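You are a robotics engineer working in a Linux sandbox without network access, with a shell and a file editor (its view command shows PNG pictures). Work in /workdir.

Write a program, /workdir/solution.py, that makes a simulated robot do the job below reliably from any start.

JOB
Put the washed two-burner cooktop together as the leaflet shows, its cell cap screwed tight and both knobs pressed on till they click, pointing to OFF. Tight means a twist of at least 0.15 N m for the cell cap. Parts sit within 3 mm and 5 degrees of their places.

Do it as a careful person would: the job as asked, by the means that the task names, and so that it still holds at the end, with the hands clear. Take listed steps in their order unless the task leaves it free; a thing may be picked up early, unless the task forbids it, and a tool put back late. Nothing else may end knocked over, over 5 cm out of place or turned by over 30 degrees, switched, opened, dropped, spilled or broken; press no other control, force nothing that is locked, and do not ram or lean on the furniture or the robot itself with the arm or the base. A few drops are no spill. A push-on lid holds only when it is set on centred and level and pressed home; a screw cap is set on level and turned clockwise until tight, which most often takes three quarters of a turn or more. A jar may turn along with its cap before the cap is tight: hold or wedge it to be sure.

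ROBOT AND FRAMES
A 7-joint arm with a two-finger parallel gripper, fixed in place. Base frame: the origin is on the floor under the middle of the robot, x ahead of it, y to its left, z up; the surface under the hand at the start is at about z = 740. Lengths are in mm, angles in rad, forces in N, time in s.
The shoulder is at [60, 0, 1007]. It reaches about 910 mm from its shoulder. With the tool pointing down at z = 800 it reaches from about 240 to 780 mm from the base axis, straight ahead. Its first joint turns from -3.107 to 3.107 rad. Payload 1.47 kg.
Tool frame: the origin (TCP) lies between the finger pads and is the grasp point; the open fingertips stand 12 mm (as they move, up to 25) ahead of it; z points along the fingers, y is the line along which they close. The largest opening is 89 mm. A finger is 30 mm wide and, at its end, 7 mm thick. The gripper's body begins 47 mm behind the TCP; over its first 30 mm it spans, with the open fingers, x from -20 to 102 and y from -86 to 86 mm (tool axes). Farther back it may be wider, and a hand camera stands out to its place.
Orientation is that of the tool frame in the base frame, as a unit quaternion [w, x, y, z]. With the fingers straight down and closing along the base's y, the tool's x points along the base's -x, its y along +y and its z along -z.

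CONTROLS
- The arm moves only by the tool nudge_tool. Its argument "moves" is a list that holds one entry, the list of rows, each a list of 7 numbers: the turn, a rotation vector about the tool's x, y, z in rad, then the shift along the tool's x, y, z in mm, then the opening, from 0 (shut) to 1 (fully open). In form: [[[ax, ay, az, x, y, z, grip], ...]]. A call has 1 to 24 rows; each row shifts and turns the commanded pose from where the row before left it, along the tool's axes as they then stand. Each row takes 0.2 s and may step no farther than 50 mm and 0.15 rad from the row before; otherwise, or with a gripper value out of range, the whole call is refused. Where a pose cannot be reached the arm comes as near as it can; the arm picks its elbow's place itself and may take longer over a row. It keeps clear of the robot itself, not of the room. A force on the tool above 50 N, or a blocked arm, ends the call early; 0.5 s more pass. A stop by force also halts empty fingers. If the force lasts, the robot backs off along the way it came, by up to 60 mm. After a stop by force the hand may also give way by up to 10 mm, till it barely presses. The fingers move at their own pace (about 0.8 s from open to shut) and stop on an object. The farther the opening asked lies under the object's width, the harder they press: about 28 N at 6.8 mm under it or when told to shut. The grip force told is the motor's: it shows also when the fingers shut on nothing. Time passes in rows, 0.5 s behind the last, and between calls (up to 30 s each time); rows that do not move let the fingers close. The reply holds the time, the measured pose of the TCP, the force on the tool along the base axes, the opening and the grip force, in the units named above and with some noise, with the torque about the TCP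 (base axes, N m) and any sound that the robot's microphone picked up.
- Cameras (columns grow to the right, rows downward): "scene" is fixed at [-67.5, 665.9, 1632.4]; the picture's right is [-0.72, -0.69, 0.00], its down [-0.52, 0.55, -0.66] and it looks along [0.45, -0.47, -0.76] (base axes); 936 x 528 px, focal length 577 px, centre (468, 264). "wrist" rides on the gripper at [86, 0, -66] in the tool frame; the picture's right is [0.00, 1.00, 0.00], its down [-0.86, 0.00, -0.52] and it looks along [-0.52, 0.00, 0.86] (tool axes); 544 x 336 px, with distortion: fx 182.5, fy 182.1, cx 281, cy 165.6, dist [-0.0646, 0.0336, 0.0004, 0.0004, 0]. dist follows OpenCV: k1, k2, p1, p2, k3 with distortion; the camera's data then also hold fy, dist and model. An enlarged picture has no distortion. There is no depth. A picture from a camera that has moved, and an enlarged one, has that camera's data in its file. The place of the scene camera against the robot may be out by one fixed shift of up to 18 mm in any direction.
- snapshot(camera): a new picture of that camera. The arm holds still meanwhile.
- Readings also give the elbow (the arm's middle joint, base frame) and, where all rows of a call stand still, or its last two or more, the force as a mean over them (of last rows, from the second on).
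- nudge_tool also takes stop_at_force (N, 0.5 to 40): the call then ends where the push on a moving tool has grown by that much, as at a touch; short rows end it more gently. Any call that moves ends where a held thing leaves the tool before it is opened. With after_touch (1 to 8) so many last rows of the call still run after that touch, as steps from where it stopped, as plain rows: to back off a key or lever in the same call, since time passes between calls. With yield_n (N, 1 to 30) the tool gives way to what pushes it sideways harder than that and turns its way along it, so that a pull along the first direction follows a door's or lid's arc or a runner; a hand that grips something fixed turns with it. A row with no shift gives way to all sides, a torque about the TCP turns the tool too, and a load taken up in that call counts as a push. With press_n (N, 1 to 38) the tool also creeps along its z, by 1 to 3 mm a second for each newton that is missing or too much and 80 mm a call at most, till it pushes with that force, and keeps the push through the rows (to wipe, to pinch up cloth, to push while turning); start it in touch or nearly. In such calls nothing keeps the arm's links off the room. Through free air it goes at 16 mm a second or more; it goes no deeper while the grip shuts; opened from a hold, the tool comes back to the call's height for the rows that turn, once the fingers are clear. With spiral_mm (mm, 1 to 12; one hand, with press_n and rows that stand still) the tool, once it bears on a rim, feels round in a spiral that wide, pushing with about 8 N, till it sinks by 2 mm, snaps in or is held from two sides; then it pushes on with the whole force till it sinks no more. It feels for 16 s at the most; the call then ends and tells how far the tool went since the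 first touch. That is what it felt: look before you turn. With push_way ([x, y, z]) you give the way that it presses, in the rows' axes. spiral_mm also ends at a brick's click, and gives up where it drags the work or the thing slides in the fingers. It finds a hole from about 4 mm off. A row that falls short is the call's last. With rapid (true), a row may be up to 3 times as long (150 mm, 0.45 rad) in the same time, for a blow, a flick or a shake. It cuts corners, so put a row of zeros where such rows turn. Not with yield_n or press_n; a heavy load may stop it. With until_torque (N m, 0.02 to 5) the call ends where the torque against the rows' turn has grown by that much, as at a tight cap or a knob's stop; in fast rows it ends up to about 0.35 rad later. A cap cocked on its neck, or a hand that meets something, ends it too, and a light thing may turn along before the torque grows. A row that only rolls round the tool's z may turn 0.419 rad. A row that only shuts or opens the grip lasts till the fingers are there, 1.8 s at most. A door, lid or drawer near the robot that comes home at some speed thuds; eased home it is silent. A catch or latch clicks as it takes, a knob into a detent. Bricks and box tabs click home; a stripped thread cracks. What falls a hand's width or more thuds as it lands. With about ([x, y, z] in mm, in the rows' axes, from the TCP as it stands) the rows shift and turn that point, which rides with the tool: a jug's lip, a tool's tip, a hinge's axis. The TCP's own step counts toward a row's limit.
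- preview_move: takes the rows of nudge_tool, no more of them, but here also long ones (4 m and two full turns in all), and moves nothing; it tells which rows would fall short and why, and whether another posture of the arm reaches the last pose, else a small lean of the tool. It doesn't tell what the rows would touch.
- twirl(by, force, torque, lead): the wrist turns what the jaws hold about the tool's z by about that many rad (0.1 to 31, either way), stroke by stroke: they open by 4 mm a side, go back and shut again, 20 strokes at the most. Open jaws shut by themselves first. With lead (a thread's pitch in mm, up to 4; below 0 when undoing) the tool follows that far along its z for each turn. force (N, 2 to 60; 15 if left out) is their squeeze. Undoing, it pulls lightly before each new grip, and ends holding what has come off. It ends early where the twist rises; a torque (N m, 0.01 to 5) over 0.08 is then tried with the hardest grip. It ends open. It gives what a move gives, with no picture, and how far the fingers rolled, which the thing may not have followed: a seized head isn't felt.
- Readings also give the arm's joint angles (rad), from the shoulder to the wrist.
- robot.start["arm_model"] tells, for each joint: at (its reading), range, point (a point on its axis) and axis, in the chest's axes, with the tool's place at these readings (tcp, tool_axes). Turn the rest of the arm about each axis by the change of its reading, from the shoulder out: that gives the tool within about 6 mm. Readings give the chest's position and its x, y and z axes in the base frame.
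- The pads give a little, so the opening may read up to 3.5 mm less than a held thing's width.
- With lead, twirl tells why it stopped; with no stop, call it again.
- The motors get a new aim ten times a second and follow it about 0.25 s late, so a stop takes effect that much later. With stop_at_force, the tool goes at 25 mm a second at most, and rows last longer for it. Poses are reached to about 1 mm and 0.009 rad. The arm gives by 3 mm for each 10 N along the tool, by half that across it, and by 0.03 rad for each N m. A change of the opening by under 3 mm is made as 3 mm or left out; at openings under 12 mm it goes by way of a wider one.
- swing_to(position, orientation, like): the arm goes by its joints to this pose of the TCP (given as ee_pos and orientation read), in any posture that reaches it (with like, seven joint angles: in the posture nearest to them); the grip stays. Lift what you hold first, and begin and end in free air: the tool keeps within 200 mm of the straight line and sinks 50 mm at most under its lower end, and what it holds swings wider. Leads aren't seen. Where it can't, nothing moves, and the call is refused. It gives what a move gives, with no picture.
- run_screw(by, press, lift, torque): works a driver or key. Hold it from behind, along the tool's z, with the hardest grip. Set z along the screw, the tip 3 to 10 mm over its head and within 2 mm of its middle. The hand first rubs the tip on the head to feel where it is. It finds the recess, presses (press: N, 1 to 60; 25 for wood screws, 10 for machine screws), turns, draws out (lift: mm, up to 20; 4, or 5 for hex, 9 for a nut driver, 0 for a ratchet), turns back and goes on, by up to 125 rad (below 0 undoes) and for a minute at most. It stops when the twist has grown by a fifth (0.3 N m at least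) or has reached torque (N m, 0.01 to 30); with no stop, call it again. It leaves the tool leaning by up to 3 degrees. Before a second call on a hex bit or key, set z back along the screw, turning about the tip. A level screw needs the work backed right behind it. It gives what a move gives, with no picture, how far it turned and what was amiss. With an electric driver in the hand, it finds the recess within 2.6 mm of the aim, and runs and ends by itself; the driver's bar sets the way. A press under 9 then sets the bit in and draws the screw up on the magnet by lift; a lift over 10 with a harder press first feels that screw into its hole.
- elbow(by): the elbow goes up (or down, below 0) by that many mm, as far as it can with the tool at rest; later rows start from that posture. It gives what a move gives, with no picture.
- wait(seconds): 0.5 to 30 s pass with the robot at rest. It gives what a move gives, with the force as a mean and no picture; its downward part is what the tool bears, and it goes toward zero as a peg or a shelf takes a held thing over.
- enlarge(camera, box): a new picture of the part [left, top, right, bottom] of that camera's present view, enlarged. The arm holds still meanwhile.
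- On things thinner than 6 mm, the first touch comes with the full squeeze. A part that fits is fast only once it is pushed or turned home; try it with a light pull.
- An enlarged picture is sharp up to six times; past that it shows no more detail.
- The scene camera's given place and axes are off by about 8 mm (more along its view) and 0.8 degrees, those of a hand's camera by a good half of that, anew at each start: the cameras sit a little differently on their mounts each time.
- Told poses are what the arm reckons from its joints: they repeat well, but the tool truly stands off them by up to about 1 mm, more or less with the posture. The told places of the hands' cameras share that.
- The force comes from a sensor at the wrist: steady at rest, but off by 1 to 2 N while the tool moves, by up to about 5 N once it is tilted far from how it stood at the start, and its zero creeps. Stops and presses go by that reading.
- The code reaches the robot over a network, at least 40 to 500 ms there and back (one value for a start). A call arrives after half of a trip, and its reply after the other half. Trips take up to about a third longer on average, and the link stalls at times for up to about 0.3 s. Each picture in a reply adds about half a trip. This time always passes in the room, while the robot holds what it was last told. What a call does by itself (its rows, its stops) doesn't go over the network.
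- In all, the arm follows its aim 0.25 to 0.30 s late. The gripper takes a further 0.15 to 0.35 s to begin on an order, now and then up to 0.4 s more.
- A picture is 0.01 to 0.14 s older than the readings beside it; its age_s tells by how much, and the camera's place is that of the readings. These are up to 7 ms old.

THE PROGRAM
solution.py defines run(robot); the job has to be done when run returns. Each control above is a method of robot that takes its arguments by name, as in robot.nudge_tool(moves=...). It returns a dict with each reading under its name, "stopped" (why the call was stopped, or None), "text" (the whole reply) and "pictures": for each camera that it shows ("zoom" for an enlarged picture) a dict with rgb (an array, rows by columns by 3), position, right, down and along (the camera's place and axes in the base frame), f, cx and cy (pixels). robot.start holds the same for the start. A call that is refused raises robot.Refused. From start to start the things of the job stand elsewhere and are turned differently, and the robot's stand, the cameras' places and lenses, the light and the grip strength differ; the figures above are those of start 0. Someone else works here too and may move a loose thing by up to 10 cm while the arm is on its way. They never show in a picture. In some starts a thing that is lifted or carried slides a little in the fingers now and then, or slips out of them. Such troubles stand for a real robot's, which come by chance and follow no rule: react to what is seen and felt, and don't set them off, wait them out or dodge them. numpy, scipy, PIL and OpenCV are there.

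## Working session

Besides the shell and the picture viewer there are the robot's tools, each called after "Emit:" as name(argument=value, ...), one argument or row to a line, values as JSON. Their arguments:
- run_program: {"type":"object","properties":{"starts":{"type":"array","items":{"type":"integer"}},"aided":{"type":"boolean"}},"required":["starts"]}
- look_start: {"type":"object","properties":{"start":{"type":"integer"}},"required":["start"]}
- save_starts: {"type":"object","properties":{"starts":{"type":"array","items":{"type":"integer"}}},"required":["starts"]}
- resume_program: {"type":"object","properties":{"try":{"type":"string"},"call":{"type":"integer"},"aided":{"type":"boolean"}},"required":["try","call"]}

Start 0 reads:
time_s: 0.0
ee_pos: [418.9, -77.1, 1055.3]
orientation: [0.001, -0.001, 1.0, 0.0]
force: [0.0, 0.0, 0.0]
wrist_torque: [0.0, 0.0, 0.0]
gripper_width: 88.8
grasp_force: 0.0
joint angles: [-0.602, -0.405, 0.319, 2.162, 0.126, 1.367, 2.808]
elbow: [11.9, 53.2, 1295.9]
chest position: [0.0, -0.0, 1007.0]
chest axes: [[1.0, 0.0, 0.0], [0.0, 1.0, 0.0], [0.0, 0.0, 1.0]]
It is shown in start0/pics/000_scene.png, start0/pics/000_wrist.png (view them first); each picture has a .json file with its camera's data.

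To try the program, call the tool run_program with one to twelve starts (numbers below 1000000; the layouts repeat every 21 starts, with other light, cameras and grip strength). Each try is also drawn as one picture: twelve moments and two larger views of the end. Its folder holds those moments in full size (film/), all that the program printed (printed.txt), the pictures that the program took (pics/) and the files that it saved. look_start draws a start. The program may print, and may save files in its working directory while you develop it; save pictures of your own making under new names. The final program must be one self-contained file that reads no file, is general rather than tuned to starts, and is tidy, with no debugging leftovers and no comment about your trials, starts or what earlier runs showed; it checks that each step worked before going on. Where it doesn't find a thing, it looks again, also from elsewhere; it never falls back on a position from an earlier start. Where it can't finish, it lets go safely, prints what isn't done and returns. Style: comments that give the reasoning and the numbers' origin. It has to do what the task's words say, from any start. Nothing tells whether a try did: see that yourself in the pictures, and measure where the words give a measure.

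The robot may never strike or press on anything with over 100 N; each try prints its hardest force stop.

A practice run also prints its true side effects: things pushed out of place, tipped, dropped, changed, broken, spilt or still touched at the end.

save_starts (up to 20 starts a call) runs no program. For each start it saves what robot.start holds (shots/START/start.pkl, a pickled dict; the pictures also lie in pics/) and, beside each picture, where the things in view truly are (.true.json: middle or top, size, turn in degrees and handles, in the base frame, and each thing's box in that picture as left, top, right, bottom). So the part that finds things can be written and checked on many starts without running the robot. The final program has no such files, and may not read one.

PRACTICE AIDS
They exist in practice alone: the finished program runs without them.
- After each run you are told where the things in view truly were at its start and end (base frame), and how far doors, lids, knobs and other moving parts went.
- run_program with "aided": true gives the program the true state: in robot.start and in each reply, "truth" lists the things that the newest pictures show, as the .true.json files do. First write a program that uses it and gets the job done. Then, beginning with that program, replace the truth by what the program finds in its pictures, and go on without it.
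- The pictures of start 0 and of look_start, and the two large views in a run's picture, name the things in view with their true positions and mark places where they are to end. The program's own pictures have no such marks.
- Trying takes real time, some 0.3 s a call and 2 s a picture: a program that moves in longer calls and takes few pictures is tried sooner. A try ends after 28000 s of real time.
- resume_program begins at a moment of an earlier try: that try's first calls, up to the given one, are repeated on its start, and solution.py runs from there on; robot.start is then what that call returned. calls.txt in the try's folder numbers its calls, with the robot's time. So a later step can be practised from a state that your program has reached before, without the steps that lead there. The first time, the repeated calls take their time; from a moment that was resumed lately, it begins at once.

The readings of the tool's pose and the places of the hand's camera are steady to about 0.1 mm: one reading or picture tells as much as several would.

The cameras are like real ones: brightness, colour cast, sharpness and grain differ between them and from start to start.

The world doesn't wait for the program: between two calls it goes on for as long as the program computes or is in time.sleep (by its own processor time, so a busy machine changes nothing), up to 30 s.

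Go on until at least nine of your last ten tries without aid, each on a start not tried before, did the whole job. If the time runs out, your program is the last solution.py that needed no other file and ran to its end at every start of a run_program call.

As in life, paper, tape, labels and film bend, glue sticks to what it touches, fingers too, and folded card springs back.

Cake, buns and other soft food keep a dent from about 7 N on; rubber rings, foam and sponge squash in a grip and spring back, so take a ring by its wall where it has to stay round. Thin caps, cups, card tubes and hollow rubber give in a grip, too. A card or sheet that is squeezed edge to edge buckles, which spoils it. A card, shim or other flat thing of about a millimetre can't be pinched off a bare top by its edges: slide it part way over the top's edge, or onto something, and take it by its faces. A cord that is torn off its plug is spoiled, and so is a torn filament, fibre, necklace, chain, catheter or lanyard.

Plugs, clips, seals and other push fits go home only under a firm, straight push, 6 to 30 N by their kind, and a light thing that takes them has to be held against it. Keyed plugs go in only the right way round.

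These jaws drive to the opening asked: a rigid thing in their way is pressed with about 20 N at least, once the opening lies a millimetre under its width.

```bash
cd /workdir; ls -laR . | head -50; cat start0/pics/*.json; nproc; free -g; python3 -c "import cv2, scipy, numpy; print(cv2.__version__, scipy.__version__, numpy.__version__)"
```

```text
.:
total 16
drwxr-xr-x  4 agent agent 4096 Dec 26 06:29 .
drwxr-xr-x 22 root  root  4096 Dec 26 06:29 ..
drwxr-xr-x  2 agent agent 4096 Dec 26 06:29 pics
drwxr-xr-x  3 agent agent 4096 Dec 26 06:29 start0

./pics:
total 8
drwxr-xr-x 2 agent agent 4096 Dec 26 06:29 .
drwxr-xr-x 4 agent agent 4096 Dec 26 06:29 ..

./start0:
total 12
drwxr-xr-x 3 agent agent 4096 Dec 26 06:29 .
drwxr-xr-x 4 agent agent 4096 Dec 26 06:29 ..
drwxr-xr-x 2 agent agent 4096 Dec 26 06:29 pics

./start0/pics:
total 884
drwxr-xr-x 2 agent agent   4096 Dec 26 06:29 .
drwxr-xr-x 3 agent agent   4096 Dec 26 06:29 ..
-rw-r--r-- 1 agent agent    196 Jan  1  1970 000_scene.json
-rw-r--r-- 1 agent agent 622754 Jan  1  1970 000_scene.png
-rw-r--r-- 1 agent agent    272 Jan  1  1970 000_wrist.json
-rw-r--r-- 1 agent agent 261552 Jan  1  1970 000_wrist.png
{"position": [-67.5, 665.9, 1632.4], "right": [-0.7228, -0.6911, 0.0], "down": [-0.522, 0.5459, -0.6553], "along": [0.4529, -0.4737, -0.7553], "f": 577.2, "cx": 468.0, "cy": 264.0, "age_s": 0.027}{"position": [332.8, -78.0, 1122.3], "right": [-0.0024, 1.0, -0.0021], "down": [0.8555, 0.0031, 0.5178], "along": [0.5178, -0.0006, -0.8555], "f": 182.5, "cx": 281.0, "cy": 165.6, "fy": 182.1, "dist": [-0.0646, 0.0336, 0.0004, 0.0004, 0], "model": "radial", "age_s": 0.04}2
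               total        used        free      shared  buff/cache   available
Mem:               3           0           3           0           0           3
Swap:              0           0           0
4.12.0 1.16.1 2.3.5
```

View /workdir/start0/pics/000_scene.png

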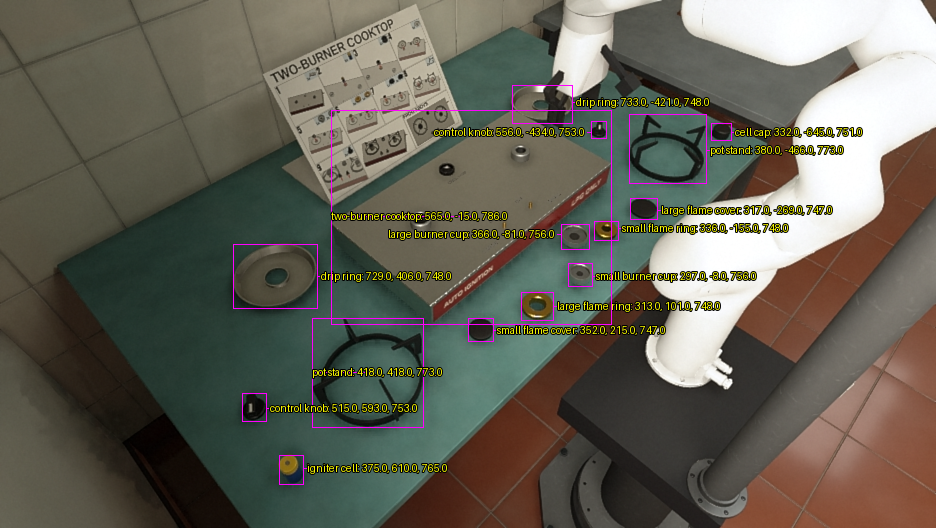

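View /workdir/start0/pics/000_wrist.png

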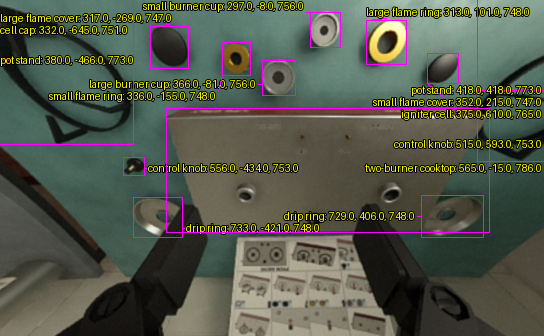

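```bash
cd /workdir; cat > solution.py <<'EOF'
import numpy as np, pickle
from PIL import Image
def run(robot):
    s = robot.start
    for k,v in s.items():
        if k!='pictures': print(k, v)
    boxes = [[255,0,475,210],[260,10,370,110],[340,0,450,100],[280,90,390,200],[360,60,470,160],[330,100,620,330],[400,130,560,240],[480,170,620,260],[520,190,680,330],[220,230,440,440],[220,380,330,500],[500,70,740,200]]
    for b in boxes:
        r = robot.enlarge(camera='scene', box=b)
        p = r['pictures']['zoom']
        print(b, p['rgb'].shape, {k:v for k,v in p.items() if k!='rgb'})
    print(r['text'])
    print(r.keys())
EOF
```

```text
(no output)
```

Emit:
run_program(
  starts=[0],
  aided=true,
)

```text
start 0: the program ran to its end; ended at 3 s after 12 calls; force stops 0; side effects: none; picture: runs/001_start0/film.png
truly, at the start (base frame, mm): drip ring middle [729.0, 406.0, 748.0], turned -65.0 degrees; large burner cup middle [366.0, -81.0, 756.0], turned -90.0 degrees; large flame ring middle [313.0, 101.0, 748.0], turned 168.0 degrees; large flame cover middle [317.0, -269.0, 747.0], turned 58.0 degrees; pot stand middle [418.0, 418.0, 773.0], turned -59.0 degrees; drip ring middle [733.0, -421.0, 748.0], turned -4.0 degrees; small burner cup middle [297.0, -8.0, 756.0], turned -62.0 degrees; small flame ring middle [336.0, -155.0, 748.0], turned 164.0 degrees; small flame cover middle [352.0, 215.0, 747.0], turned 142.0 degrees; pot stand middle [380.0, -466.0, 773.0], turned 25.0 degrees; igniter cell middle [375.0, 610.0, 765.0], turned 107.0 degrees; control knob middle [515.0, 593.0, 753.0], turned 59.0 degrees; control knob middle [556.0, -434.0, 753.0], turned 34.0 degrees; cell cap middle [332.0, -645.0, 751.0], turned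 59.0 degrees; two-burner cooktop middle [565.0, -15.0, 786.0], turned -90.0 degrees
truly, at the end (base frame, mm): drip ring middle [729.0, 406.0, 748.0], turned -65.0 degrees; large burner cup middle [366.0, -81.0, 756.0], turned -90.0 degrees; large flame ring middle [313.0, 101.0, 748.0], turned 168.0 degrees; large flame cover middle [317.0, -269.0, 747.0], turned 58.0 degrees; pot stand middle [418.0, 418.0, 773.0], turned -59.0 degrees; drip ring middle [733.0, -421.0, 748.0], turned -4.0 degrees; small burner cup middle [297.0, -8.0, 756.0], turned -62.0 degrees; small flame ring middle [336.0, -155.0, 748.0], turned 164.0 degrees; small flame cover middle [352.0, 215.0, 747.0], turned 142.0 degrees; pot stand middle [380.0, -466.0, 773.0], turned 25.0 degrees; igniter cell middle [375.0, 610.0, 765.0], turned 107.0 degrees; control knob middle [515.0, 593.0, 753.0], turned 59.0 degrees; control knob middle [556.0, -434.0, 753.0], turned 34.0 degrees; cell cap middle [332.0, -645.0, 751.0], turned 59.0 degrees; two-burner cooktop middle [565.0, -15.0, 786.0], turned -90.0 degrees
.4]), 'right': array([-0.7228, -0.6911,  0.    ]), 'down': array([-0.522 ,  0.5459, -0.6553]), 'along': array([ 0.4529, -0.4737, -0.7553]), 'f': 2770.4, 'cx': 1106.4, 'cy': 835.2, 'age_s': 0.024}
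[360, 60, 470, 160] (528, 936, 3) {'position': array([ -67.5,  665.9, 1632.4]), 'right': array([-0.7228, -0.6911,  0.    ]), 'down': array([-0.522 ,  0.5459, -0.6553]), 'along': array([ 0.4529, -0.4737, -0.7553]), 'f': 3047.4, 'cx': 747.8, 'cy': 1077.1, 'age_s': 0.02}
[330, 100, 620, 330] (528, 936, 3) {'position': array([ -67.5,  665.9, 1632.4]), 'right': array([-0.7228, -0.6911,  0.    ]), 'down': array([-0.522 ,  0.5459, -0.6553]), 'along': array([ 0.4529, -0.4737, -0.7553]), 'f': 1325.0, 'cx': 451.9, 'cy': 376.5, 'age_s': 0.027}
[400, 130, 560, 240] (528, 936, 3) {'position': array([ -67.5,  665.9, 1632.4]), 'right': array([-0.7228, -0.6911,  0.    ]), 'down': array([-0.522 ,  0.5459, -0.6553]), 'along': array([ 0.4529, -0.4737, -0.7553]), 'f': 2770.4, 'cx': 410.4, 'cy': 643.2, 'age_s': 0.033}
[480, 170, 620, 260] (528, 936, 3) {'position': array([ -67.5,  665.9, 1632.4]), 'right': array([-0.7228, -0.6911,  0.    ]), 'down': array([-0.522 ,  0.5459, -0.6553]), 'along': array([ 0.4529, -0.4737, -0.7553]), 'f': 3386.0, 'cx': -13.1, 'cy': 551.5, 'age_s': 0.03}
[520, 190, 680, 330] (528, 936, 3) {'position': array([ -67.5,  665.9, 1632.4]), 'right': array([-0.7228, -0.6911,  0.    ]), 'down': array([-0.522 ,  0.5459, -0.6553]), 'along': array([ 0.4529, -0.4737, -0.7553]), 'f': 2176.7, 'cx': -29.8, 'cy': 279.1, 'age_s': 0.05}
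[220, 230, 440, 440] (528, 936, 3) {'position': array([ -67.5,  665.9, 1632.4]), 'right': array([-0.7228, -0.6911,  0.    ]), 'down': array([-0.522 ,  0.5459, -0.6553]), 'along': array([ 0.4529, -0.4737, -0.7553]), 'f': 1451.1, 'cx': 815.0, 'cy': 85.5, 'age_s': 0.023}
[220, 380, 330, 500] (528, 936, 3) {'position': array([ -67.5,  665.9, 1632.4]), 'right': array([-0.7228, -0.6911,  0.    ]), 'down': array([-0.522 ,  0.5459, -0.6553]), 'along': array([ 0.4529, -0.4737, -0.7553]), 'f': 2539.5, 'cx': 1317.2, 'cy': -510.4, 'age_s': 0.02}
[500, 70, 740, 200] (528, 936, 3) {'position': array([ -67.5,  665.9, 1632.4]), 'right': array([-0.7228, -0.6911,  0.    ]), 'down': array([-0.522 ,  0.5459, -0.6553]), 'along': array([ 0.4529, -0.4737, -0.7553]), 'f': 2250.9, 'cx': -124.8, 'cy': 767.1, 'age_s': 0.036}
3.90 times; it has an f, cx and cy of its own
dict_keys(['stopped', 'text', '3.90 times; it has an f, cx and cy of its own', 'truth', 'pictures'])
```

Emit:
save_starts(
  starts=[0,1,2,3,4,5,6,7,8,9,10],
)

```text
shots/0: start.pkl, pics/000_scene.true.json, pics/000_wrist.true.json
shots/1: start.pkl, pics/000_scene.true.json, pics/000_wrist.true.json
shots/2: start.pkl, pics/000_scene.true.json, pics/000_wrist.true.json
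shots/3: start.pkl, pics/000_scene.true.json, pics/000_wrist.true.json
shots/4: start.pkl, pics/000_scene.true.json, pics/000_wrist.true.json
shots/5: start.pkl, pics/000_scene.true.json, pics/000_wrist.true.json
shots/6: start.pkl, pics/000_scene.true.json, pics/000_wrist.true.json
shots/7: start.pkl, pics/000_scene.true.json, pics/000_wrist.true.json
shots/8: start.pkl, pics/000_scene.true.json, pics/000_wrist.true.json
shots/9: start.pkl, pics/000_scene.true.json, pics/000_wrist.true.json
shots/10: start.pkl, pics/000_scene.true.json, pics/000_wrist.true.json
```

```bash
cd /workdir; ls runs/001_start0 runs/001_start0/pics; head -c 9000 runs/001_start0/printed.txt; cat shots/0/pics/000_scene.true.json
```

```text
runs/001_start0:
calls.txt
film
film.png
pics
printed.txt
solution.py

runs/001_start0/pics:
000_scene.json
000_scene.png
000_wrist.json
000_wrist.png
001_zoom.json
001_zoom.png
002_zoom.json
002_zoom.png
003_zoom.json
003_zoom.png
004_zoom.json
004_zoom.png
005_zoom.json
005_zoom.png
006_zoom.json
006_zoom.png
007_zoom.json
007_zoom.png
008_zoom.json
008_zoom.png
009_zoom.json
009_zoom.png
010_zoom.json
010_zoom.png
011_zoom.json
011_zoom.png
012_zoom.json
012_zoom.png
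stopped None
text time_s: 0.0
ee_pos: [418.9, -77.1, 1055.3]
orientation: [0.001, -0.001, 1.0, 0.0]
force: [0.0, 0.0, 0.0]
wrist_torque: [0.0, 0.0, 0.0]
gripper_width: 88.8
grasp_force: 0.0
joint angles: [-0.602, -0.405, 0.319, 2.162, 0.126, 1.367, 2.808]
elbow: [11.9, 53.2, 1295.9]
chest position: [0.0, -0.0, 1007.0]
chest axes: [[1.0, 0.0, 0.0], [0.0, 1.0, 0.0], [0.0, 0.0, 1.0]]
time_s 0.0
ee_pos [418.9, -77.1, 1055.3]
orientation [0.001, -0.001, 1.0, 0.0]
force [0.0, 0.0, 0.0]
wrist_torque [0.0, 0.0, 0.0]
gripper_width 88.8
grasp_force 0.0
joint angles [-0.602, -0.405, 0.319, 2.162, 0.126, 1.367, 2.808]
elbow [11.9, 53.2, 1295.9]
chest position [0.0, -0.0, 1007.0]
chest axes [[1.0, 0.0, 0.0], [0.0, 1.0, 0.0], [0.0, 0.0, 1.0]]
truth [{'name': 'drip ring', 'centre': [729.0, 406.0, 748.0], 'size': [160.0, 160.0, 16.0], 'yaw': -65.0, 'tilt': 0, 'foot_top_z': [740.0, 756.0]}, {'name': 'large burner cup', 'centre': [366.0, -81.0, 756.0], 'size': [56.0, 56.0, 32.0], 'yaw': -90.0, 'tilt': 0, 'foot_top_z': [740.0, 772.0]}, {'name': 'large flame ring', 'centre': [313.0, 101.0, 748.0], 'size': [60.0, 60.0, 17.0], 'yaw': 168.0, 'tilt': 0, 'foot_top_z': [740.0, 757.0]}, {'name': 'large flame cover', 'centre': [317.0, -269.0, 747.0], 'size': [58.0, 58.0, 15.0], 'yaw': 58.0, 'tilt': 0, 'foot_top_z': [740.0, 755.0]}, {'name': 'pot stand', 'centre': [418.0, 418.0, 773.0], 'size': [174.0, 174.0, 66.0], 'yaw': -59.0, 'tilt': 0, 'foot_top_z': [740.0, 806.0]}, {'name': 'drip ring', 'centre': [733.0, -421.0, 748.0], 'size': [160.0, 160.0, 16.0], 'yaw': -4.0, 'tilt': 0, 'foot_top_z': [740.0, 756.0]}, {'name': 'small burner cup', 'centre': [297.0, -8.0, 756.0], 'size': [44.0, 44.0, 32.0], 'yaw': -62.0, 'tilt': 0, 'foot_top_z': [740.0, 772.0]}, {'name': 'small flame ring', 'centre': [336.0, -155.0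, 748.0], 'size': [48.0, 48.0, 17.0], 'yaw': 164.0, 'tilt': 0, 'foot_top_z': [740.0, 757.0]}, {'name': 'small flame cover', 'centre': [352.0, 215.0, 747.0], 'size': [46.0, 46.0, 15.0], 'yaw': 142.0, 'tilt': 0, 'foot_top_z': [740.0, 755.0]}, {'name': 'pot stand', 'centre': [380.0, -466.0, 773.0], 'size': [174.0, 174.0, 66.0], 'yaw': 25.0, 'tilt': 0, 'foot_top_z': [740.0, 806.0]}, {'name': 'igniter cell', 'centre': [375.0, 610.0, 765.0], 'size': [26.0, 26.0, 50.0], 'yaw': 107.0, 'tilt': 0, 'foot_top_z': [740.0, 790.0]}, {'name': 'control knob', 'centre': [515.0, 593.0, 753.0], 'size': [38.0, 38.0, 25.0], 'yaw': 59.0, 'tilt': 0, 'foot_top_z': [740.0, 765.0]}, {'name': 'control knob', 'centre': [556.0, -434.0, 753.0], 'size': [38.0, 38.0, 25.0], 'yaw': 34.0, 'tilt': 0, 'foot_top_z': [740.0, 765.0]}, {'name': 'cell cap', 'centre': [332.0, -645.0, 751.0], 'size': [42.0, 42.0, 22.0], 'yaw': 59.0, 'tilt': 0, 'foot_top_z': [740.0, 762.0]}, {'name': 'two-burner cooktop', 'centre': [565.0, -15.0, 786.0], 'size': [580.0, 290.0, 93.0], 'yaw': -90.0, 'tilt': 0, 'foot_top_z': [740.0, 833.0]}]
arm_model {'at': [-0.60127, -0.40474, 0.31922, 2.16211, 0.12601, 1.36607, 2.80858], 'range': [[-3.05433, 3.05433], [-2.02458, 2.05949], [-3.05433, 3.05433], [-0.05236, 3.15905], [-3.05433, 3.05433], [-1.65806, 3.10669], [-3.05433, 3.05433]], 'point': [[60.0, 0.0, 0.0], [60.0, 0.0, 0.0], [-35.1, 65.3, 269.3], [12.0, 52.9, 289.0], [346.9, -52.2, 295.1], [346.9, -52.2, 295.1], [418.9, -77.1, 198.1]], 'axis': [[0.0, 0.0, 1.0], [0.5657, 0.8246, 0.0], [-0.3247, 0.2228, 0.9192], [0.2993, 0.9461, -0.1236], [0.9259, -0.3193, -0.202], [0.3259, 0.9454, -0.0005], [0.001, -0.0008, -1.0]], 'slides': [False, False, False, False, False, False, False], 'tcp': [419.0, -77.2, 48.3], 'tool_axes': [[-1.0, -0.001, -0.001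], [-0.001, 1.0, -0.0008], [0.001, -0.0008, -1.0]]}
[255, 0, 475, 210] (528, 936, 3) {'position': array([ -67.5,  665.9, 1632.4]), 'right': array([-0.7228, -0.6911,  0.    ]), 'down': array([-0.522 ,  0.5459, -0.6553]), 'along': array([ 0.4529, -0.4737, -0.7553]), 'f': 1451.1, 'cx': 727.0, 'cy': 663.8, 'age_s': 0.047}
[260, 10, 370, 110] (528, 936, 3) {'position': array([ -67.5,  665.9, 1632.4]), 'right': array([-0.7228, -0.6911,  0.    ]), 'down': array([-0.522 ,  0.5459, -0.6553]), 'along': array([ 0.4529, -0.4737, -0.7553]), 'f': 3047.4, 'cx': 1275.8, 'cy': 1341.1, 'age_s': 0.02}
[340, 0, 450, 100] (528, 936, 3) {'position': array([ -67.5,  665.9, 1632.4]), 'right': array([-0.7228, -0.6911,  0.    ]), 'down': array([-0.522 ,  0.5459, -0.6553]), 'along': array([ 0.4529, -0.4737, -0.7553]), 'f': 3047.4, 'cx': 853.4, 'cy': 1393.9, 'age_s': 0.027}
[280, 90, 390, 200] (528, 936, 3) {'position': array([ -67.5,  665.9, 1632.4]), 'right': array([-0.7228, -0.6911,  0.    ]), 'down': array([-0.522 ,  0.5459, -0.6553]), 'along': array([ 0.4529, -0.4737, -0.7553]), 'f': 2770.4, 'cx': 1106.4, 'cy': 835.2, 'age_s': 0.024}
[360, 60, 470, 160] (528, 936, 3) {'position': array([ -67.5,  665.9, 1632.4]), 'right': array([-0.7228, -0.6911,  0.    ]), 'down': array([-0.522 ,  0.5459, -0.6553]), 'along': array([ 0.4529, -0.4737, -0.7553]), 'f': 3047.4, 'cx': 747.8, 'cy': 1077.1, 'age_s': 0.02}
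[330, 100, 620, 330] (528, 936, 3) {'position': array([ -67.5,  665.9, 1632.4]), 'right': array([-0.7228, -0.6911,  0.    ]), 'down': array([-0.522 ,  0.5459, -0.6553]), 'along': array([ 0.4529, -0.4737, -0.7553]), 'f': 1325.0, 'cx': 451.9, 'cy': 376.5, 'age_s': 0.027}
[400, 130, 560, 240] (528, 936, 3) {'position': array([ -67.5,  665.9, 1632.4]), 'right': array([-0.7228, -0.6911,  0.    ]), 'down': array([-0.522 ,  0.5459, -0.6553]), 'along': array([ 0.4529, -0.4737, -0.7553]), 'f': 2770.4, 'cx': 410.4, 'cy': 643.2, 'age_s': 0.033}
[480, 170, 620, 260] (528, 936, 3) {'position': array([ -67.5,  665.9, 1632.4]), 'right': array([-0.7228, -0.6911,  0.    ]), 'down': array([-0.522 ,  0.5459, -0.6553]), 'along': array([ 0.4529, -0.4737, -0.7553]), 'f': 3386.0, 'cx': -13.1, 'cy': 551.5, 'age_s': 0.03}
[520, 190, 680, 330] (528, 936, 3) {'position': array([ -67.5,  665.9, 1632.4]), 'right': array([-0.7228, -0.6911,  0.    ]), 'down': array([-0.522 ,  0.5459, -0.6553]), 'along': array([ 0.4529, -0.4737, -0.7553]), 'f': 2176.7, 'cx': -29.8, 'cy': 279.1, 'age_s': 0.05}
[220, 230, 440, 440] (528, 936, 3) {'position': array([ -67.5,  665.9, 1632.4]), 'right': array([-0.7228, -0.6911,  0.    ]), 'down': array([-0.522 ,  0.5459, -0.6553]), 'along': array([ 0.4529, -0.4737, -0.7553]), 'f': 1451.1, 'cx': 815.0, 'cy': 85.5, 'age_s': 0.023}
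[220, 380, 330, 500] (528, 936, 3) {'position': array([ -67.5,  665.9, 1632.4]), 'right': array([-0.7228, -0.6911,  0.    ]), 'down': array([-0.522 ,  0.5459, -0.6553]), 'along': array([ 0.4529, -0.4737, -0.7553]), 'f': 2539.5, 'cx': 1317.2, 'cy': -510.4, 'age_s': 0.02}
[500, 70, 740, 200] (528, 936, 3) {'position': array([ -67.5,  665.9, 1632.4]), 'right': array([-0.7228, -0.6911,  0.    ]), 'down': array([-0.522 ,  0.5459, -0.6553]), 'along': array([ 0.4529, -0.4737, -0.7553]), 'f': 2250.9, 'cx': -124.8, 'cy': 767.1, 'age_s': 0.036}
3.90 times; it has an f, cx and cy of its own
dict_keys(['stopped', 'text', '3.90 times; it has an f, cx and cy of its own', 'truth', 'pictures'])
{"time_s": 0.0, "things": [{"name": "drip ring", "centre": [729.0, 406.0, 748.0], "size": [160.0, 160.0, 16.0], "yaw": -65.0, "tilt": 0, "foot_top_z": [740.0, 756.0], "box": [233, 244, 317, 308]}, {"name": "large burner cup", "centre": [366.0, -81.0, 756.0], "size": [56.0, 56.0, 32.0], "yaw": -90.0, "tilt": 0, "foot_top_z": [740.0, 772.0], "box": [561, 224, 589, 249]}, {"name": "large flame ring", "centre": [313.0, 101.0, 748.0], "size": [60.0, 60.0, 17.0], "yaw": 168.0, "tilt": 0, "foot_top_z": [740.0, 757.0], "box": [521, 292, 553, 320]}, {"name": "large flame cover", "centre": [317.0, -269.0, 747.0], "size": [58.0, 58.0, 15.0], "yaw": 58.0, "tilt": 0, "foot_top_z": [740.0, 755.0], "box": [630, 198, 657, 219]}, {"name": "pot stand", "centre": [418.0, 418.0, 773.0], "size": [174.0, 174.0, 66.0], "yaw": -59.0, "tilt": 0, "foot_top_z": [740.0, 806.0], "box": [312, 318, 423, 427]}, {"name": "drip ring", "centre": [733.0, -421.0, 748.0], "size": [160.0, 160.0, 16.0], "yaw": -4.0, "tilt": 0, "foot_top_z": [740.0, 756.0], "box": [512, 85, 572, 123]}, {"name": "small burner cup", "centre": [297.0, -8.0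, 756.0], "size": [44.0, 44.0, 32.0], "yaw": -62.0, "tilt": 0, "foot_top_z": [740.0, 772.0], "box": [568, 263, 592, 286]}, {"name": "small flame ring", "centre": [336.0, -155.0, 748.0], "size": [48.0, 48.0, 17.0], "yaw": 164.0, "tilt": 0, "foot_top_z": [740.0, 757.0], "box": [594, 221, 618, 240]}, {"name": "small flame cover", "centre": [352.0, 215.0, 747.0], "size": [46.0, 46.0, 15.0], "yaw": 142.0, "tilt": 0, "foot_top_z": [740.0, 755.0], "box": [468, 318, 493, 341]}, {"name": "pot stand", "centre": [380.0, -466.0, 773.0], "size": [174.0, 174.0, 66.0], "yaw": 25.0, "tilt": 0, "foot_top_z": [740.0, 806.0], "box": [629, 114, 706, 183]}, {"name": "igniter cell", "centre": [375.0, 610.0, 765.0], "size": [26.0, 26.0, 50.0], "yaw": 107.0, "tilt": 0, "foot_top_z": [740.0, 790.0], "box": [279, 455, 303, 484]}, {"name": "control knob", "centre": [515.0, 593.0, 753.0], "size": [38.0, 38.0, 25.0], "yaw": 59.0, "tilt": 0, "foot_top_z": [740.0, 765.0], "box": [242, 393, 266, 421]}, {"name": "control knob", "centre": [556.0, -434.0, 753.0], "size": [38.0, 38.0, 25.0], "yaw": 34.0, "tilt": 0, "foot_top_z": [740.0, 765.0], "box": [591, 121, 606, 138]}, {"name": "cell cap", "centre": [332.0, -645.0, 751.0], "size": [42.0, 42.0, 22.0], "yaw": 59.0, "tilt": 0, "foot_top_z": [740.0, 762.0], "box": [711, 123, 731, 140]}, {"name": "two-burner cooktop", "centre": [565.0, -15.0, 786.0], "size": [580.0, 290.0, 93.0], "yaw": -90.0, "tilt": 0, "foot_top_z": [740.0, 833.0], "box": [331, 110, 611, 324]}]}
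```

View /workdir/runs/001_start0/pics/001_zoom.png

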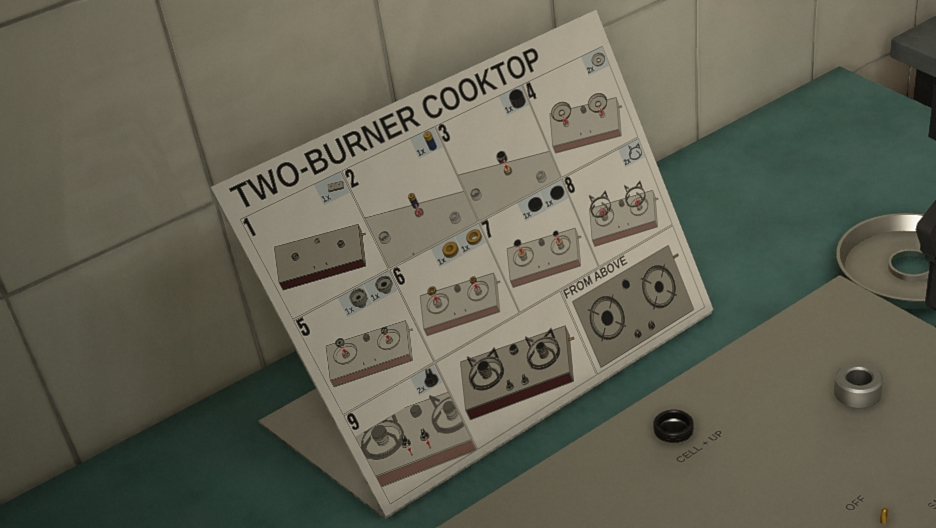

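View /workdir/runs/001_start0/pics/006_zoom.png

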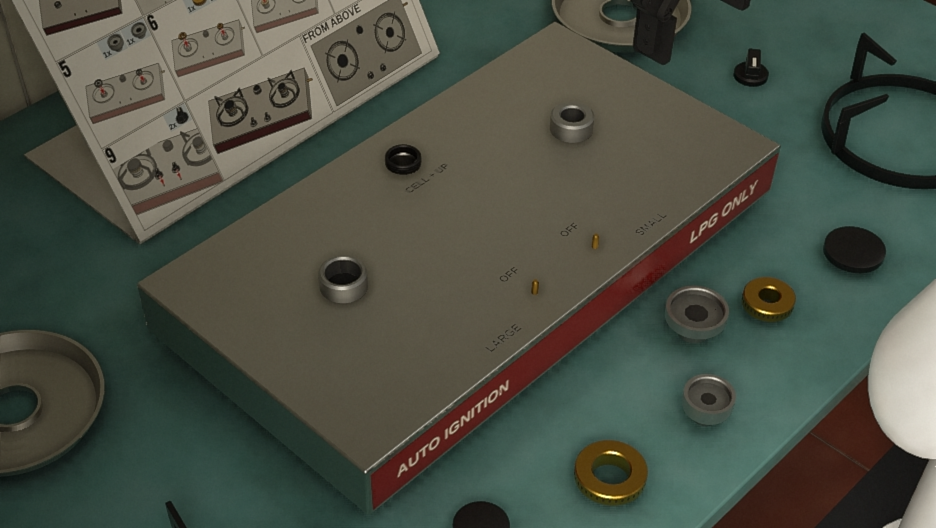

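View /workdir/runs/001_start0/pics/009_zoom.png

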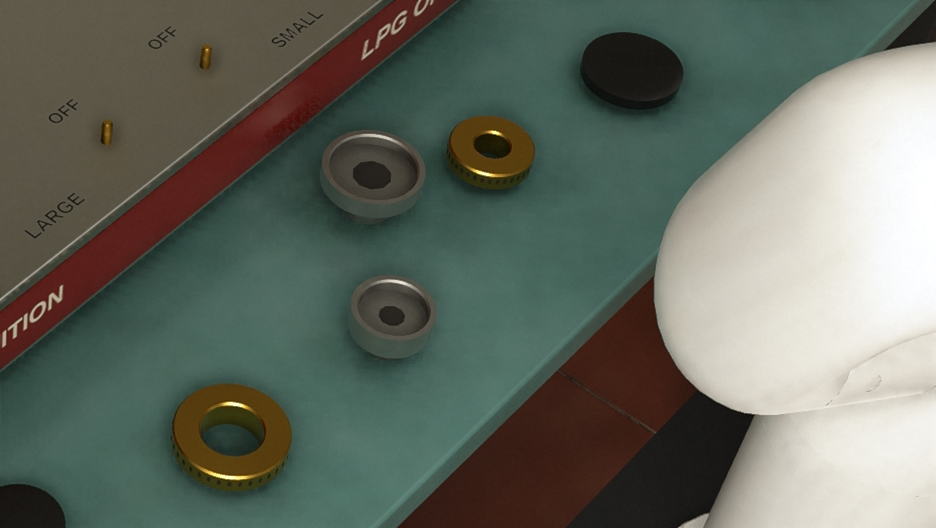

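View /workdir/runs/001_start0/pics/010_zoom.png

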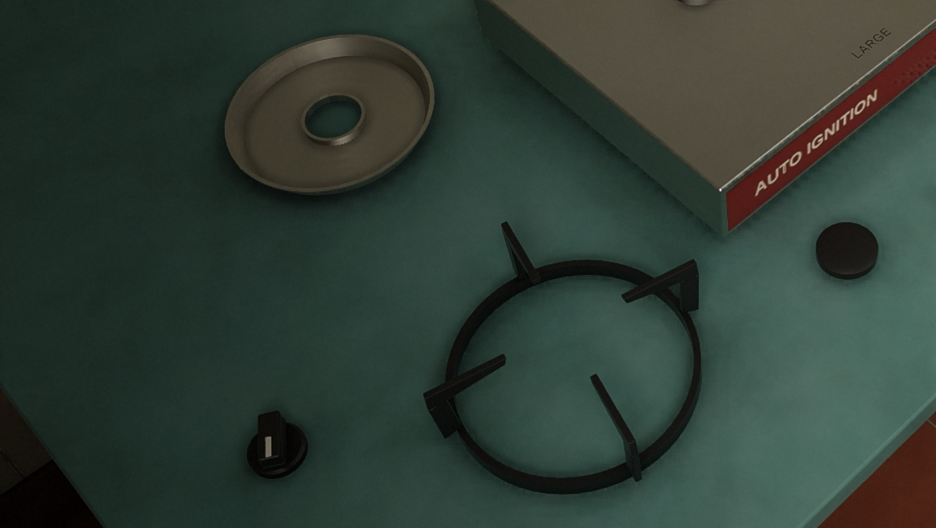

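Emit:
save_starts(
  starts=[11,12,13,14,15,16,17,18,19,20,21,22,42],
)

```text
shots/11: start.pkl, pics/000_scene.true.json, pics/000_wrist.true.json
shots/12: start.pkl, pics/000_scene.true.json, pics/000_wrist.true.json
shots/13: start.pkl, pics/000_scene.true.json, pics/000_wrist.true.json
shots/14: start.pkl, pics/000_scene.true.json, pics/000_wrist.true.json
shots/15: start.pkl, pics/000_scene.true.json, pics/000_wrist.true.json
shots/16: start.pkl, pics/000_scene.true.json, pics/000_wrist.true.json
shots/17: start.pkl, pics/000_scene.true.json, pics/000_wrist.true.json
shots/18: start.pkl, pics/000_scene.true.json, pics/000_wrist.true.json
shots/19: start.pkl, pics/000_scene.true.json, pics/000_wrist.true.json
shots/20: start.pkl, pics/000_scene.true.json, pics/000_wrist.true.json
shots/21: start.pkl, pics/000_scene.true.json, pics/000_wrist.true.json
shots/22: start.pkl, pics/000_scene.true.json, pics/000_wrist.true.json
shots/42: start.pkl, pics/000_scene.true.json, pics/000_wrist.true.json
```

```bash
cd /workdir; cat > /tmp/a.py <<'EOF'
import json, pickle, numpy as np, glob
from PIL import Image
ims=[]
for s in range(11):
    d=pickle.load(open(f'shots/{s}/start.pkl','rb'))
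    t={}
    for c in ('scene','wrist'):
        for th in json.load(open(f'shots/{s}/pics/000_{c}.true.json'))['things']:
            t[(th['name'],tuple(th['centre']))]=th
    print('START',s,d['ee_pos'],d['orientation'],d['chest position'],d['pictures']['scene']['position'], len(t))
    for k,th in sorted(t.items()):
        print('   ',th['name'],th['centre'],th['size'],th['yaw'],th['tilt'])
    ims.append(d['pictures']['scene']['rgb'])
for j in range(2):
    a=np.vstack([np.hstack(ims[1+j*4+i*2:1+j*4+i*2+2]) for i in range(2)])
    Image.fromarray(a).save(f'/tmp/m{j}.png')
EOF
python3 /tmp/a.py
```

```text
START 0 [418.9, -77.1, 1055.3] [0.001, -0.001, 1.0, 0.0] [0.0, -0.0, 1007.0] [ -67.5  665.9 1632.4] 15
    cell cap [332.0, -645.0, 751.0] [42.0, 42.0, 22.0] 59.0 0
    control knob [515.0, 593.0, 753.0] [38.0, 38.0, 25.0] 59.0 0
    control knob [556.0, -434.0, 753.0] [38.0, 38.0, 25.0] 34.0 0
    drip ring [729.0, 406.0, 748.0] [160.0, 160.0, 16.0] -65.0 0
    drip ring [733.0, -421.0, 748.0] [160.0, 160.0, 16.0] -4.0 0
    igniter cell [375.0, 610.0, 765.0] [26.0, 26.0, 50.0] 107.0 0
    large burner cup [366.0, -81.0, 756.0] [56.0, 56.0, 32.0] -90.0 0
    large flame cover [317.0, -269.0, 747.0] [58.0, 58.0, 15.0] 58.0 0
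    large flame ring [313.0, 101.0, 748.0] [60.0, 60.0, 17.0] 168.0 0
    pot stand [380.0, -466.0, 773.0] [174.0, 174.0, 66.0] 25.0 0
    pot stand [418.0, 418.0, 773.0] [174.0, 174.0, 66.0] -59.0 0
    small burner cup [297.0, -8.0, 756.0] [44.0, 44.0, 32.0] -62.0 0
    small flame cover [352.0, 215.0, 747.0] [46.0, 46.0, 15.0] 142.0 0
    small flame ring [336.0, -155.0, 748.0] [48.0, 48.0, 17.0] 164.0 0
    two-burner cooktop [565.0, -15.0, 786.0] [580.0, 290.0, 93.0] -90.0 0
START 1 [408.8, 41.9, 1072.4] [0.0, 0.0, 1.0, 0.0] [-0.0, 0.2, 1006.9] [ 177.   654.7 1789.3] 15
    cell cap [337.0, -580.0, 751.0] [42.0, 42.0, 22.0] -21.0 0
    control knob [533.0, -599.0, 753.0] [38.0, 38.0, 25.0] 71.0 0
    control knob [580.0, 535.0, 753.0] [38.0, 38.0, 25.0] 178.0 0
    drip ring [622.0, 407.0, 748.0] [160.0, 160.0, 16.0] -178.0 0
    drip ring [627.0, -428.0, 748.0] [160.0, 160.0, 16.0] 73.0 0
    igniter cell [478.0, 630.0, 765.0] [26.0, 26.0, 50.0] -10.0 0
    large burner cup [310.0, 5.0, 756.0] [56.0, 56.0, 32.0] -177.0 0
    large flame cover [306.0, -301.0, 747.0] [58.0, 58.0, 15.0] -91.0 0
    large flame ring [253.0, 94.0, 748.0] [60.0, 60.0, 17.0] -160.0 0
    pot stand [375.0, 439.0, 773.0] [174.0, 174.0, 66.0] -67.0 0
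    pot stand [379.0, -446.0, 773.0] [174.0, 174.0, 66.0] 2.0 0
    small burner cup [293.0, -90.0, 756.0] [44.0, 44.0, 32.0] 70.0 0
    small flame cover [247.0, 237.0, 747.0] [46.0, 46.0, 15.0] 150.0 0
    small flame ring [303.0, -195.0, 748.0] [48.0, 48.0, 17.0] 92.0 0
    two-burner cooktop [515.0, -15.0, 786.0] [580.0, 290.0, 93.0] -90.0 0
START 2 [446.9, -282.4, 1050.1] [0.0, 0.0, 1.0, 0.0] [-0.0, 0.0, 1006.8] [  209.2 -1526.1  1983.2] 15
    cell cap [255.0, -614.0, 751.0] [42.0, 42.0, 22.0] 159.0 0
    control knob [336.0, 452.0, 753.0] [38.0, 38.0, 25.0] -118.0 0
    control knob [514.0, -622.0, 753.0] [38.0, 38.0, 25.0] 77.0 0
    drip ring [587.0, -458.0, 748.0] [160.0, 160.0, 16.0] 171.0 0
    drip ring [645.0, 413.0, 748.0] [160.0, 160.0, 16.0] 165.0 0
    igniter cell [251.0, 632.0, 765.0] [26.0, 26.0, 50.0] 46.0 0
    large burner cup [218.0, -8.0, 756.0] [56.0, 56.0, 32.0] -180.0 0
    large flame cover [269.0, -209.0, 747.0] [58.0, 58.0, 15.0] -176.0 0
    large flame ring [309.0, 220.0, 748.0] [60.0, 60.0, 17.0] 142.0 0
    pot stand [331.0, 423.0, 773.0] [174.0, 174.0, 66.0] -42.0 0
    pot stand [356.0, -445.0, 773.0] [174.0, 174.0, 66.0] -41.0 0
    small burner cup [312.0, 127.0, 756.0] [44.0, 44.0, 32.0] 110.0 0
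    small flame cover [213.0, 169.0, 747.0] [46.0, 46.0, 15.0] 62.0 0
    small flame ring [311.0, 6.0, 748.0] [48.0, 48.0, 17.0] 26.0 0
    two-burner cooktop [515.0, -15.0, 786.0] [580.0, 290.0, 93.0] -90.0 0
START 3 [431.4, 66.7, 1111.7] [0.0, 0.0, 1.0, 0.0] [0.0, 0.2, 1007.1] [   99.2 -1197.8  1672.7] 15
    cell cap [350.0, -555.0, 751.0] [42.0, 42.0, 22.0] -41.0 0
    control knob [344.0, 743.0, 753.0] [38.0, 38.0, 25.0] 158.0 0
    control knob [448.0, -517.0, 753.0] [38.0, 38.0, 25.0] 173.0 0
    drip ring [614.0, -433.0, 748.0] [160.0, 160.0, 16.0] 129.0 0
    drip ring [641.0, 529.0, 748.0] [160.0, 160.0, 16.0] 104.0 0
    igniter cell [519.0, 716.0, 765.0] [26.0, 26.0, 50.0] -174.0 0
    large burner cup [240.0, -3.0, 756.0] [56.0, 56.0, 32.0] -3.0 0
    large flame cover [269.0, -159.0, 747.0] [58.0, 58.0, 15.0] -97.0 0
    large flame ring [285.0, 262.0, 748.0] [60.0, 60.0, 17.0] 103.0 0
    pot stand [358.0, -335.0, 773.0] [174.0, 174.0, 66.0] -60.0 0
    pot stand [360.0, 533.0, 773.0] [174.0, 174.0, 66.0] -39.0 0
    small burner cup [255.0, 155.0, 756.0] [44.0, 44.0, 32.0] 18.0 0
    small flame cover [270.0, 364.0, 747.0] [46.0, 46.0, 15.0] -160.0 0
    small flame ring [317.0, 25.0, 748.0] [48.0, 48.0, 17.0] 8.0 0
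    two-burner cooktop [515.0, 85.0, 786.0] [580.0, 290.0, 93.0] -90.0 0
START 4 [404.5, -204.9, 1117.0] [0.0, 0.0, 1.0, 0.0] [-0.0, -0.1, 1006.9] [ 164.3 -937.3 1506.6] 15
    cell cap [256.0, -643.0, 751.0] [42.0, 42.0, 22.0] 91.0 0
    control knob [352.0, 617.0, 753.0] [38.0, 38.0, 25.0] -123.0 0
    control knob [397.0, -634.0, 753.0] [38.0, 38.0, 25.0] 20.0 0
    drip ring [676.0, -457.0, 748.0] [160.0, 160.0, 16.0] 134.0 0
    drip ring [746.0, 414.0, 748.0] [160.0, 160.0, 16.0] 70.0 0
    igniter cell [274.0, 600.0, 765.0] [26.0, 26.0, 50.0] -175.0 0
    large burner cup [285.0, 38.0, 756.0] [56.0, 56.0, 32.0] -147.0 0
    large flame cover [310.0, -244.0, 747.0] [58.0, 58.0, 15.0] -112.0 0
    large flame ring [207.0, 143.0, 748.0] [60.0, 60.0, 17.0] 180.0 0
    pot stand [329.0, -452.0, 773.0] [174.0, 174.0, 66.0] -47.0 0
    pot stand [389.0, 451.0, 773.0] [174.0, 174.0, 66.0] -91.0 0
    small burner cup [257.0, -90.0, 756.0] [44.0, 44.0, 32.0] -117.0 0
    small flame cover [317.0, 295.0, 747.0] [46.0, 46.0, 15.0] -71.0 0
    small flame ring [200.0, -169.0, 748.0] [48.0, 48.0, 17.0] 79.0 0
    two-burner cooktop [515.0, -15.0, 786.0] [580.0, 290.0, 93.0] -90.0 0
START 5 [173.6, -501.0, 1048.5] [0.0, -0.001, 1.0, 0.0] [-0.1, 0.0, 1007.0] [  -92.3 -1412.1  2169.5] 14
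    cell cap [373.0, -725.0, 751.0] [42.0, 42.0, 22.0] -114.0 0
    control knob [328.0, -433.0, 753.0] [38.0, 38.0, 25.0] -140.0 0
    control knob [338.0, 323.0, 753.0] [38.0, 38.0, 25.0] -91.0 0
    drip ring [638.0, 333.0, 748.0] [160.0, 160.0, 16.0] -64.0 0
    drip ring [710.0, -527.0, 748.0] [160.0, 160.0, 16.0] -171.0 0
    igniter cell [458.0, 543.0, 765.0] [26.0, 26.0, 50.0] 89.0 0
    large burner cup [291.0, -221.0, 756.0] [56.0, 56.0, 32.0] 15.0 0
    large flame cover [498.0, -460.0, 747.0] [58.0, 58.0, 15.0] 90.0 0
    large flame ring [300.0, 44.0, 748.0] [60.0, 60.0, 17.0] 86.0 0
    pot stand [297.0, -584.0, 773.0] [174.0, 174.0, 66.0] 6.0 0
    pot stand [308.0, 468.0, 773.0] [174.0, 174.0, 66.0] 88.0 0
    small burner cup [287.0, -300.0, 756.0] [44.0, 44.0, 32.0] 18.0 0
    small flame cover [319.0, 172.0, 747.0] [46.0, 46.0, 15.0] 116.0 0
    small flame ring [230.0, -47.0, 748.0] [48.0, 48.0, 17.0] 175.0 0
START 6 [392.1, 246.0, 1104.7] [0.0, 0.001, 1.0, 0.0] [0.0, -0.0, 1007.0] [ 299.9 -943.3 1560.9] 15
    cell cap [433.0, -617.0, 751.0] [42.0, 42.0, 22.0] -83.0 0
    control knob [395.0, 615.0, 753.0] [38.0, 38.0, 25.0] -101.0 0
    control knob [549.0, -413.0, 753.0] [38.0, 38.0, 25.0] -103.0 0
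    drip ring [667.0, 468.0, 748.0] [160.0, 160.0, 16.0] -122.0 0
    drip ring [697.0, -491.0, 748.0] [160.0, 160.0, 16.0] 103.0 0
    igniter cell [467.0, 626.0, 765.0] [26.0, 26.0, 50.0] 55.0 0
    large burner cup [335.0, -65.0, 756.0] [56.0, 56.0, 32.0] -139.0 0
    large flame cover [291.0, -276.0, 747.0] [58.0, 58.0, 15.0] -109.0 0
    large flame ring [354.0, 154.0, 748.0] [60.0, 60.0, 17.0] -78.0 0
    pot stand [386.0, -452.0, 773.0] [174.0, 174.0, 66.0] 151.0 0
    pot stand [390.0, 430.0, 773.0] [174.0, 174.0, 66.0] -45.0 0
    small burner cup [308.0, 48.0, 756.0] [44.0, 44.0, 32.0] -57.0 0
    small flame cover [354.0, 271.0, 747.0] [46.0, 46.0, 15.0] -90.0 0
    small flame ring [352.0, -163.0, 748.0] [48.0, 48.0, 17.0] 95.0 0
    two-burner cooktop [565.0, -15.0, 786.0] [580.0, 290.0, 93.0] -90.0 0
START 7 [367.6, -278.3, 1100.5] [0.0, 0.0, 1.0, 0.0] [-0.1, -0.0, 1007.2] [ -224.1 -1350.2  2055.2] 15
    cell cap [304.0, -642.0, 751.0] [42.0, 42.0, 22.0] -68.0 0
    control knob [535.0, 482.0, 753.0] [38.0, 38.0, 25.0] -79.0 0
    control knob [538.0, -350.0, 753.0] [38.0, 38.0, 25.0] -43.0 0
    drip ring [693.0, -434.0, 748.0] [160.0, 160.0, 16.0] 11.0 0
    drip ring [731.0, 412.0, 748.0] [160.0, 160.0, 16.0] -90.0 0
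    igniter cell [323.0, 600.0, 765.0] [26.0, 26.0, 50.0] 145.0 0
    large burner cup [282.0, -145.0, 756.0] [56.0, 56.0, 32.0] 46.0 0
    large flame cover [272.0, -261.0, 747.0] [58.0, 58.0, 15.0] 104.0 0
    large flame ring [300.0, 180.0, 748.0] [60.0, 60.0, 17.0] -52.0 0
    pot stand [318.0, -434.0, 773.0] [174.0, 174.0, 66.0] -79.0 0
    pot stand [350.0, 437.0, 773.0] [174.0, 174.0, 66.0] 62.0 0
    small burner cup [325.0, 86.0, 756.0] [44.0, 44.0, 32.0] 118.0 0
    small flame cover [270.0, 272.0, 747.0] [46.0, 46.0, 15.0] 167.0 0
    small flame ring [299.0, -3.0, 748.0] [48.0, 48.0, 17.0] -176.0 0
    two-burner cooktop [515.0, -15.0, 786.0] [580.0, 290.0, 93.0] -90.0 0
START 8 [453.5, -49.8, 1094.8] [0.0, 0.0, 1.0, 0.0] [-0.1, -0.0, 1006.9] [ -95.5  587.2 1751.9] 15
    cell cap [251.0, -639.0, 751.0] [42.0, 42.0, 22.0] -27.0 0
    control knob [410.0, -622.0, 753.0] [38.0, 38.0, 25.0] 57.0 0
    control knob [524.0, 633.0, 753.0] [38.0, 38.0, 25.0] 28.0 0
    drip ring [597.0, -534.0, 748.0] [160.0, 160.0, 16.0] -122.0 0
    drip ring [734.0, 449.0, 748.0] [160.0, 160.0, 16.0] -147.0 0
    igniter cell [209.0, 598.0, 765.0] [26.0, 26.0, 50.0] 57.0 0
    large burner cup [305.0, -20.0, 756.0] [56.0, 56.0, 32.0] 66.0 0
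    large flame cover [306.0, -271.0, 747.0] [58.0, 58.0, 15.0] -88.0 0
    large flame ring [224.0, 157.0, 748.0] [60.0, 60.0, 17.0] 175.0 0
    pot stand [351.0, -456.0, 773.0] [174.0, 174.0, 66.0] 148.0 0
    pot stand [377.0, 439.0, 773.0] [174.0, 174.0, 66.0] -46.0 0
    small burner cup [290.0, 74.0, 756.0] [44.0, 44.0, 32.0] -110.0 0
    small flame cover [313.0, 235.0, 747.0] [46.0, 46.0, 15.0] -49.0 0
    small flame ring [281.0, -127.0, 748.0] [48.0, 48.0, 17.0] 39.0 0
    two-burner cooktop [515.0, -15.0, 786.0] [580.0, 290.0, 93.0] -90.0 0
START 9 [412.9, -120.0, 1063.2] [0.0, -0.001, 1.0, 0.0] [-0.2, -0.1, 1006.9] [ 1.1000e+00 -1.2227e+03  2.2396e+03] 15
    cell cap [395.0, -539.0, 751.0] [42.0, 42.0, 22.0] -58.0 0
    control knob [269.0, 733.0, 753.0] [38.0, 38.0, 25.0] -77.0 0
    control knob [479.0, -516.0, 753.0] [38.0, 38.0, 25.0] 172.0 0
    drip ring [673.0, 504.0, 748.0] [160.0, 160.0, 16.0] -71.0 0
    drip ring [716.0, -370.0, 748.0] [160.0, 160.0, 16.0] -72.0 0
    igniter cell [503.0, 460.0, 765.0] [26.0, 26.0, 50.0] -7.0 0
    large burner cup [298.0, 25.0, 756.0] [56.0, 56.0, 32.0] -62.0 0
    large flame cover [248.0, -159.0, 747.0] [58.0, 58.0, 15.0] -100.0 0
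    large flame ring [215.0, 129.0, 748.0] [60.0, 60.0, 17.0] 96.0 0
    pot stand [329.0, 588.0, 773.0] [174.0, 174.0, 66.0] 6.0 0
    pot stand [358.0, -348.0, 773.0] [174.0, 174.0, 66.0] -152.0 0
    small burner cup [302.0, 151.0, 756.0] [44.0, 44.0, 32.0] -134.0 0
    small flame cover [225.0, 295.0, 747.0] [46.0, 46.0, 15.0] -134.0 0
    small flame ring [238.0, -80.0, 748.0] [48.0, 48.0, 17.0] 71.0 0
    two-burner cooktop [515.0, 85.0, 786.0] [580.0, 290.0, 93.0] -90.0 0
START 10 [436.4, -44.2, 1036.2] [0.001, -0.001, 1.0, 0.0] [-0.0, 0.0, 1007.2] [ 104.   669.3 1829.6] 16
    cell cap [295.0, -611.0, 751.0] [42.0, 42.0, 22.0] 119.0 0
    control knob [458.0, 619.0, 753.0] [38.0, 38.0, 25.0] 166.0 0
    control knob [707.0, -299.0, 753.0] [38.0, 38.0, 25.0] 19.0 0
    drip ring [648.0, 452.0, 748.0] [160.0, 160.0, 16.0] -81.0 0
    drip ring [674.0, -483.0, 748.0] [160.0, 160.0, 16.0] 84.0 0
    igniter cell [240.0, 618.0, 765.0] [26.0, 26.0, 50.0] 164.0 0
    large burner cup [309.0, -11.0, 756.0] [56.0, 56.0, 32.0] 43.0 0
    large flame cover [224.0, -124.0, 747.0] [58.0, 58.0, 15.0] -107.0 0
    large flame ring [309.0, 125.0, 748.0] [60.0, 60.0, 17.0] -132.0 0
    leaflet [825.0, -16.0, 873.0] [420.0, 193.0, 265.0] -87.0 0
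    pot stand [343.0, -444.0, 773.0] [174.0, 174.0, 66.0] -39.0 0
    pot stand [374.0, 449.0, 773.0] [174.0, 174.0, 66.0] -93.0 0
    small burner cup [304.0, 219.0, 756.0] [44.0, 44.0, 32.0] 95.0 0
    small flame cover [210.0, 24.0, 747.0] [46.0, 46.0, 15.0] 40.0 0
    small flame ring [319.0, -195.0, 748.0] [48.0, 48.0, 17.0] 172.0 0
    two-burner cooktop [515.0, -15.0, 786.0] [580.0, 290.0, 93.0] -90.0 0
```

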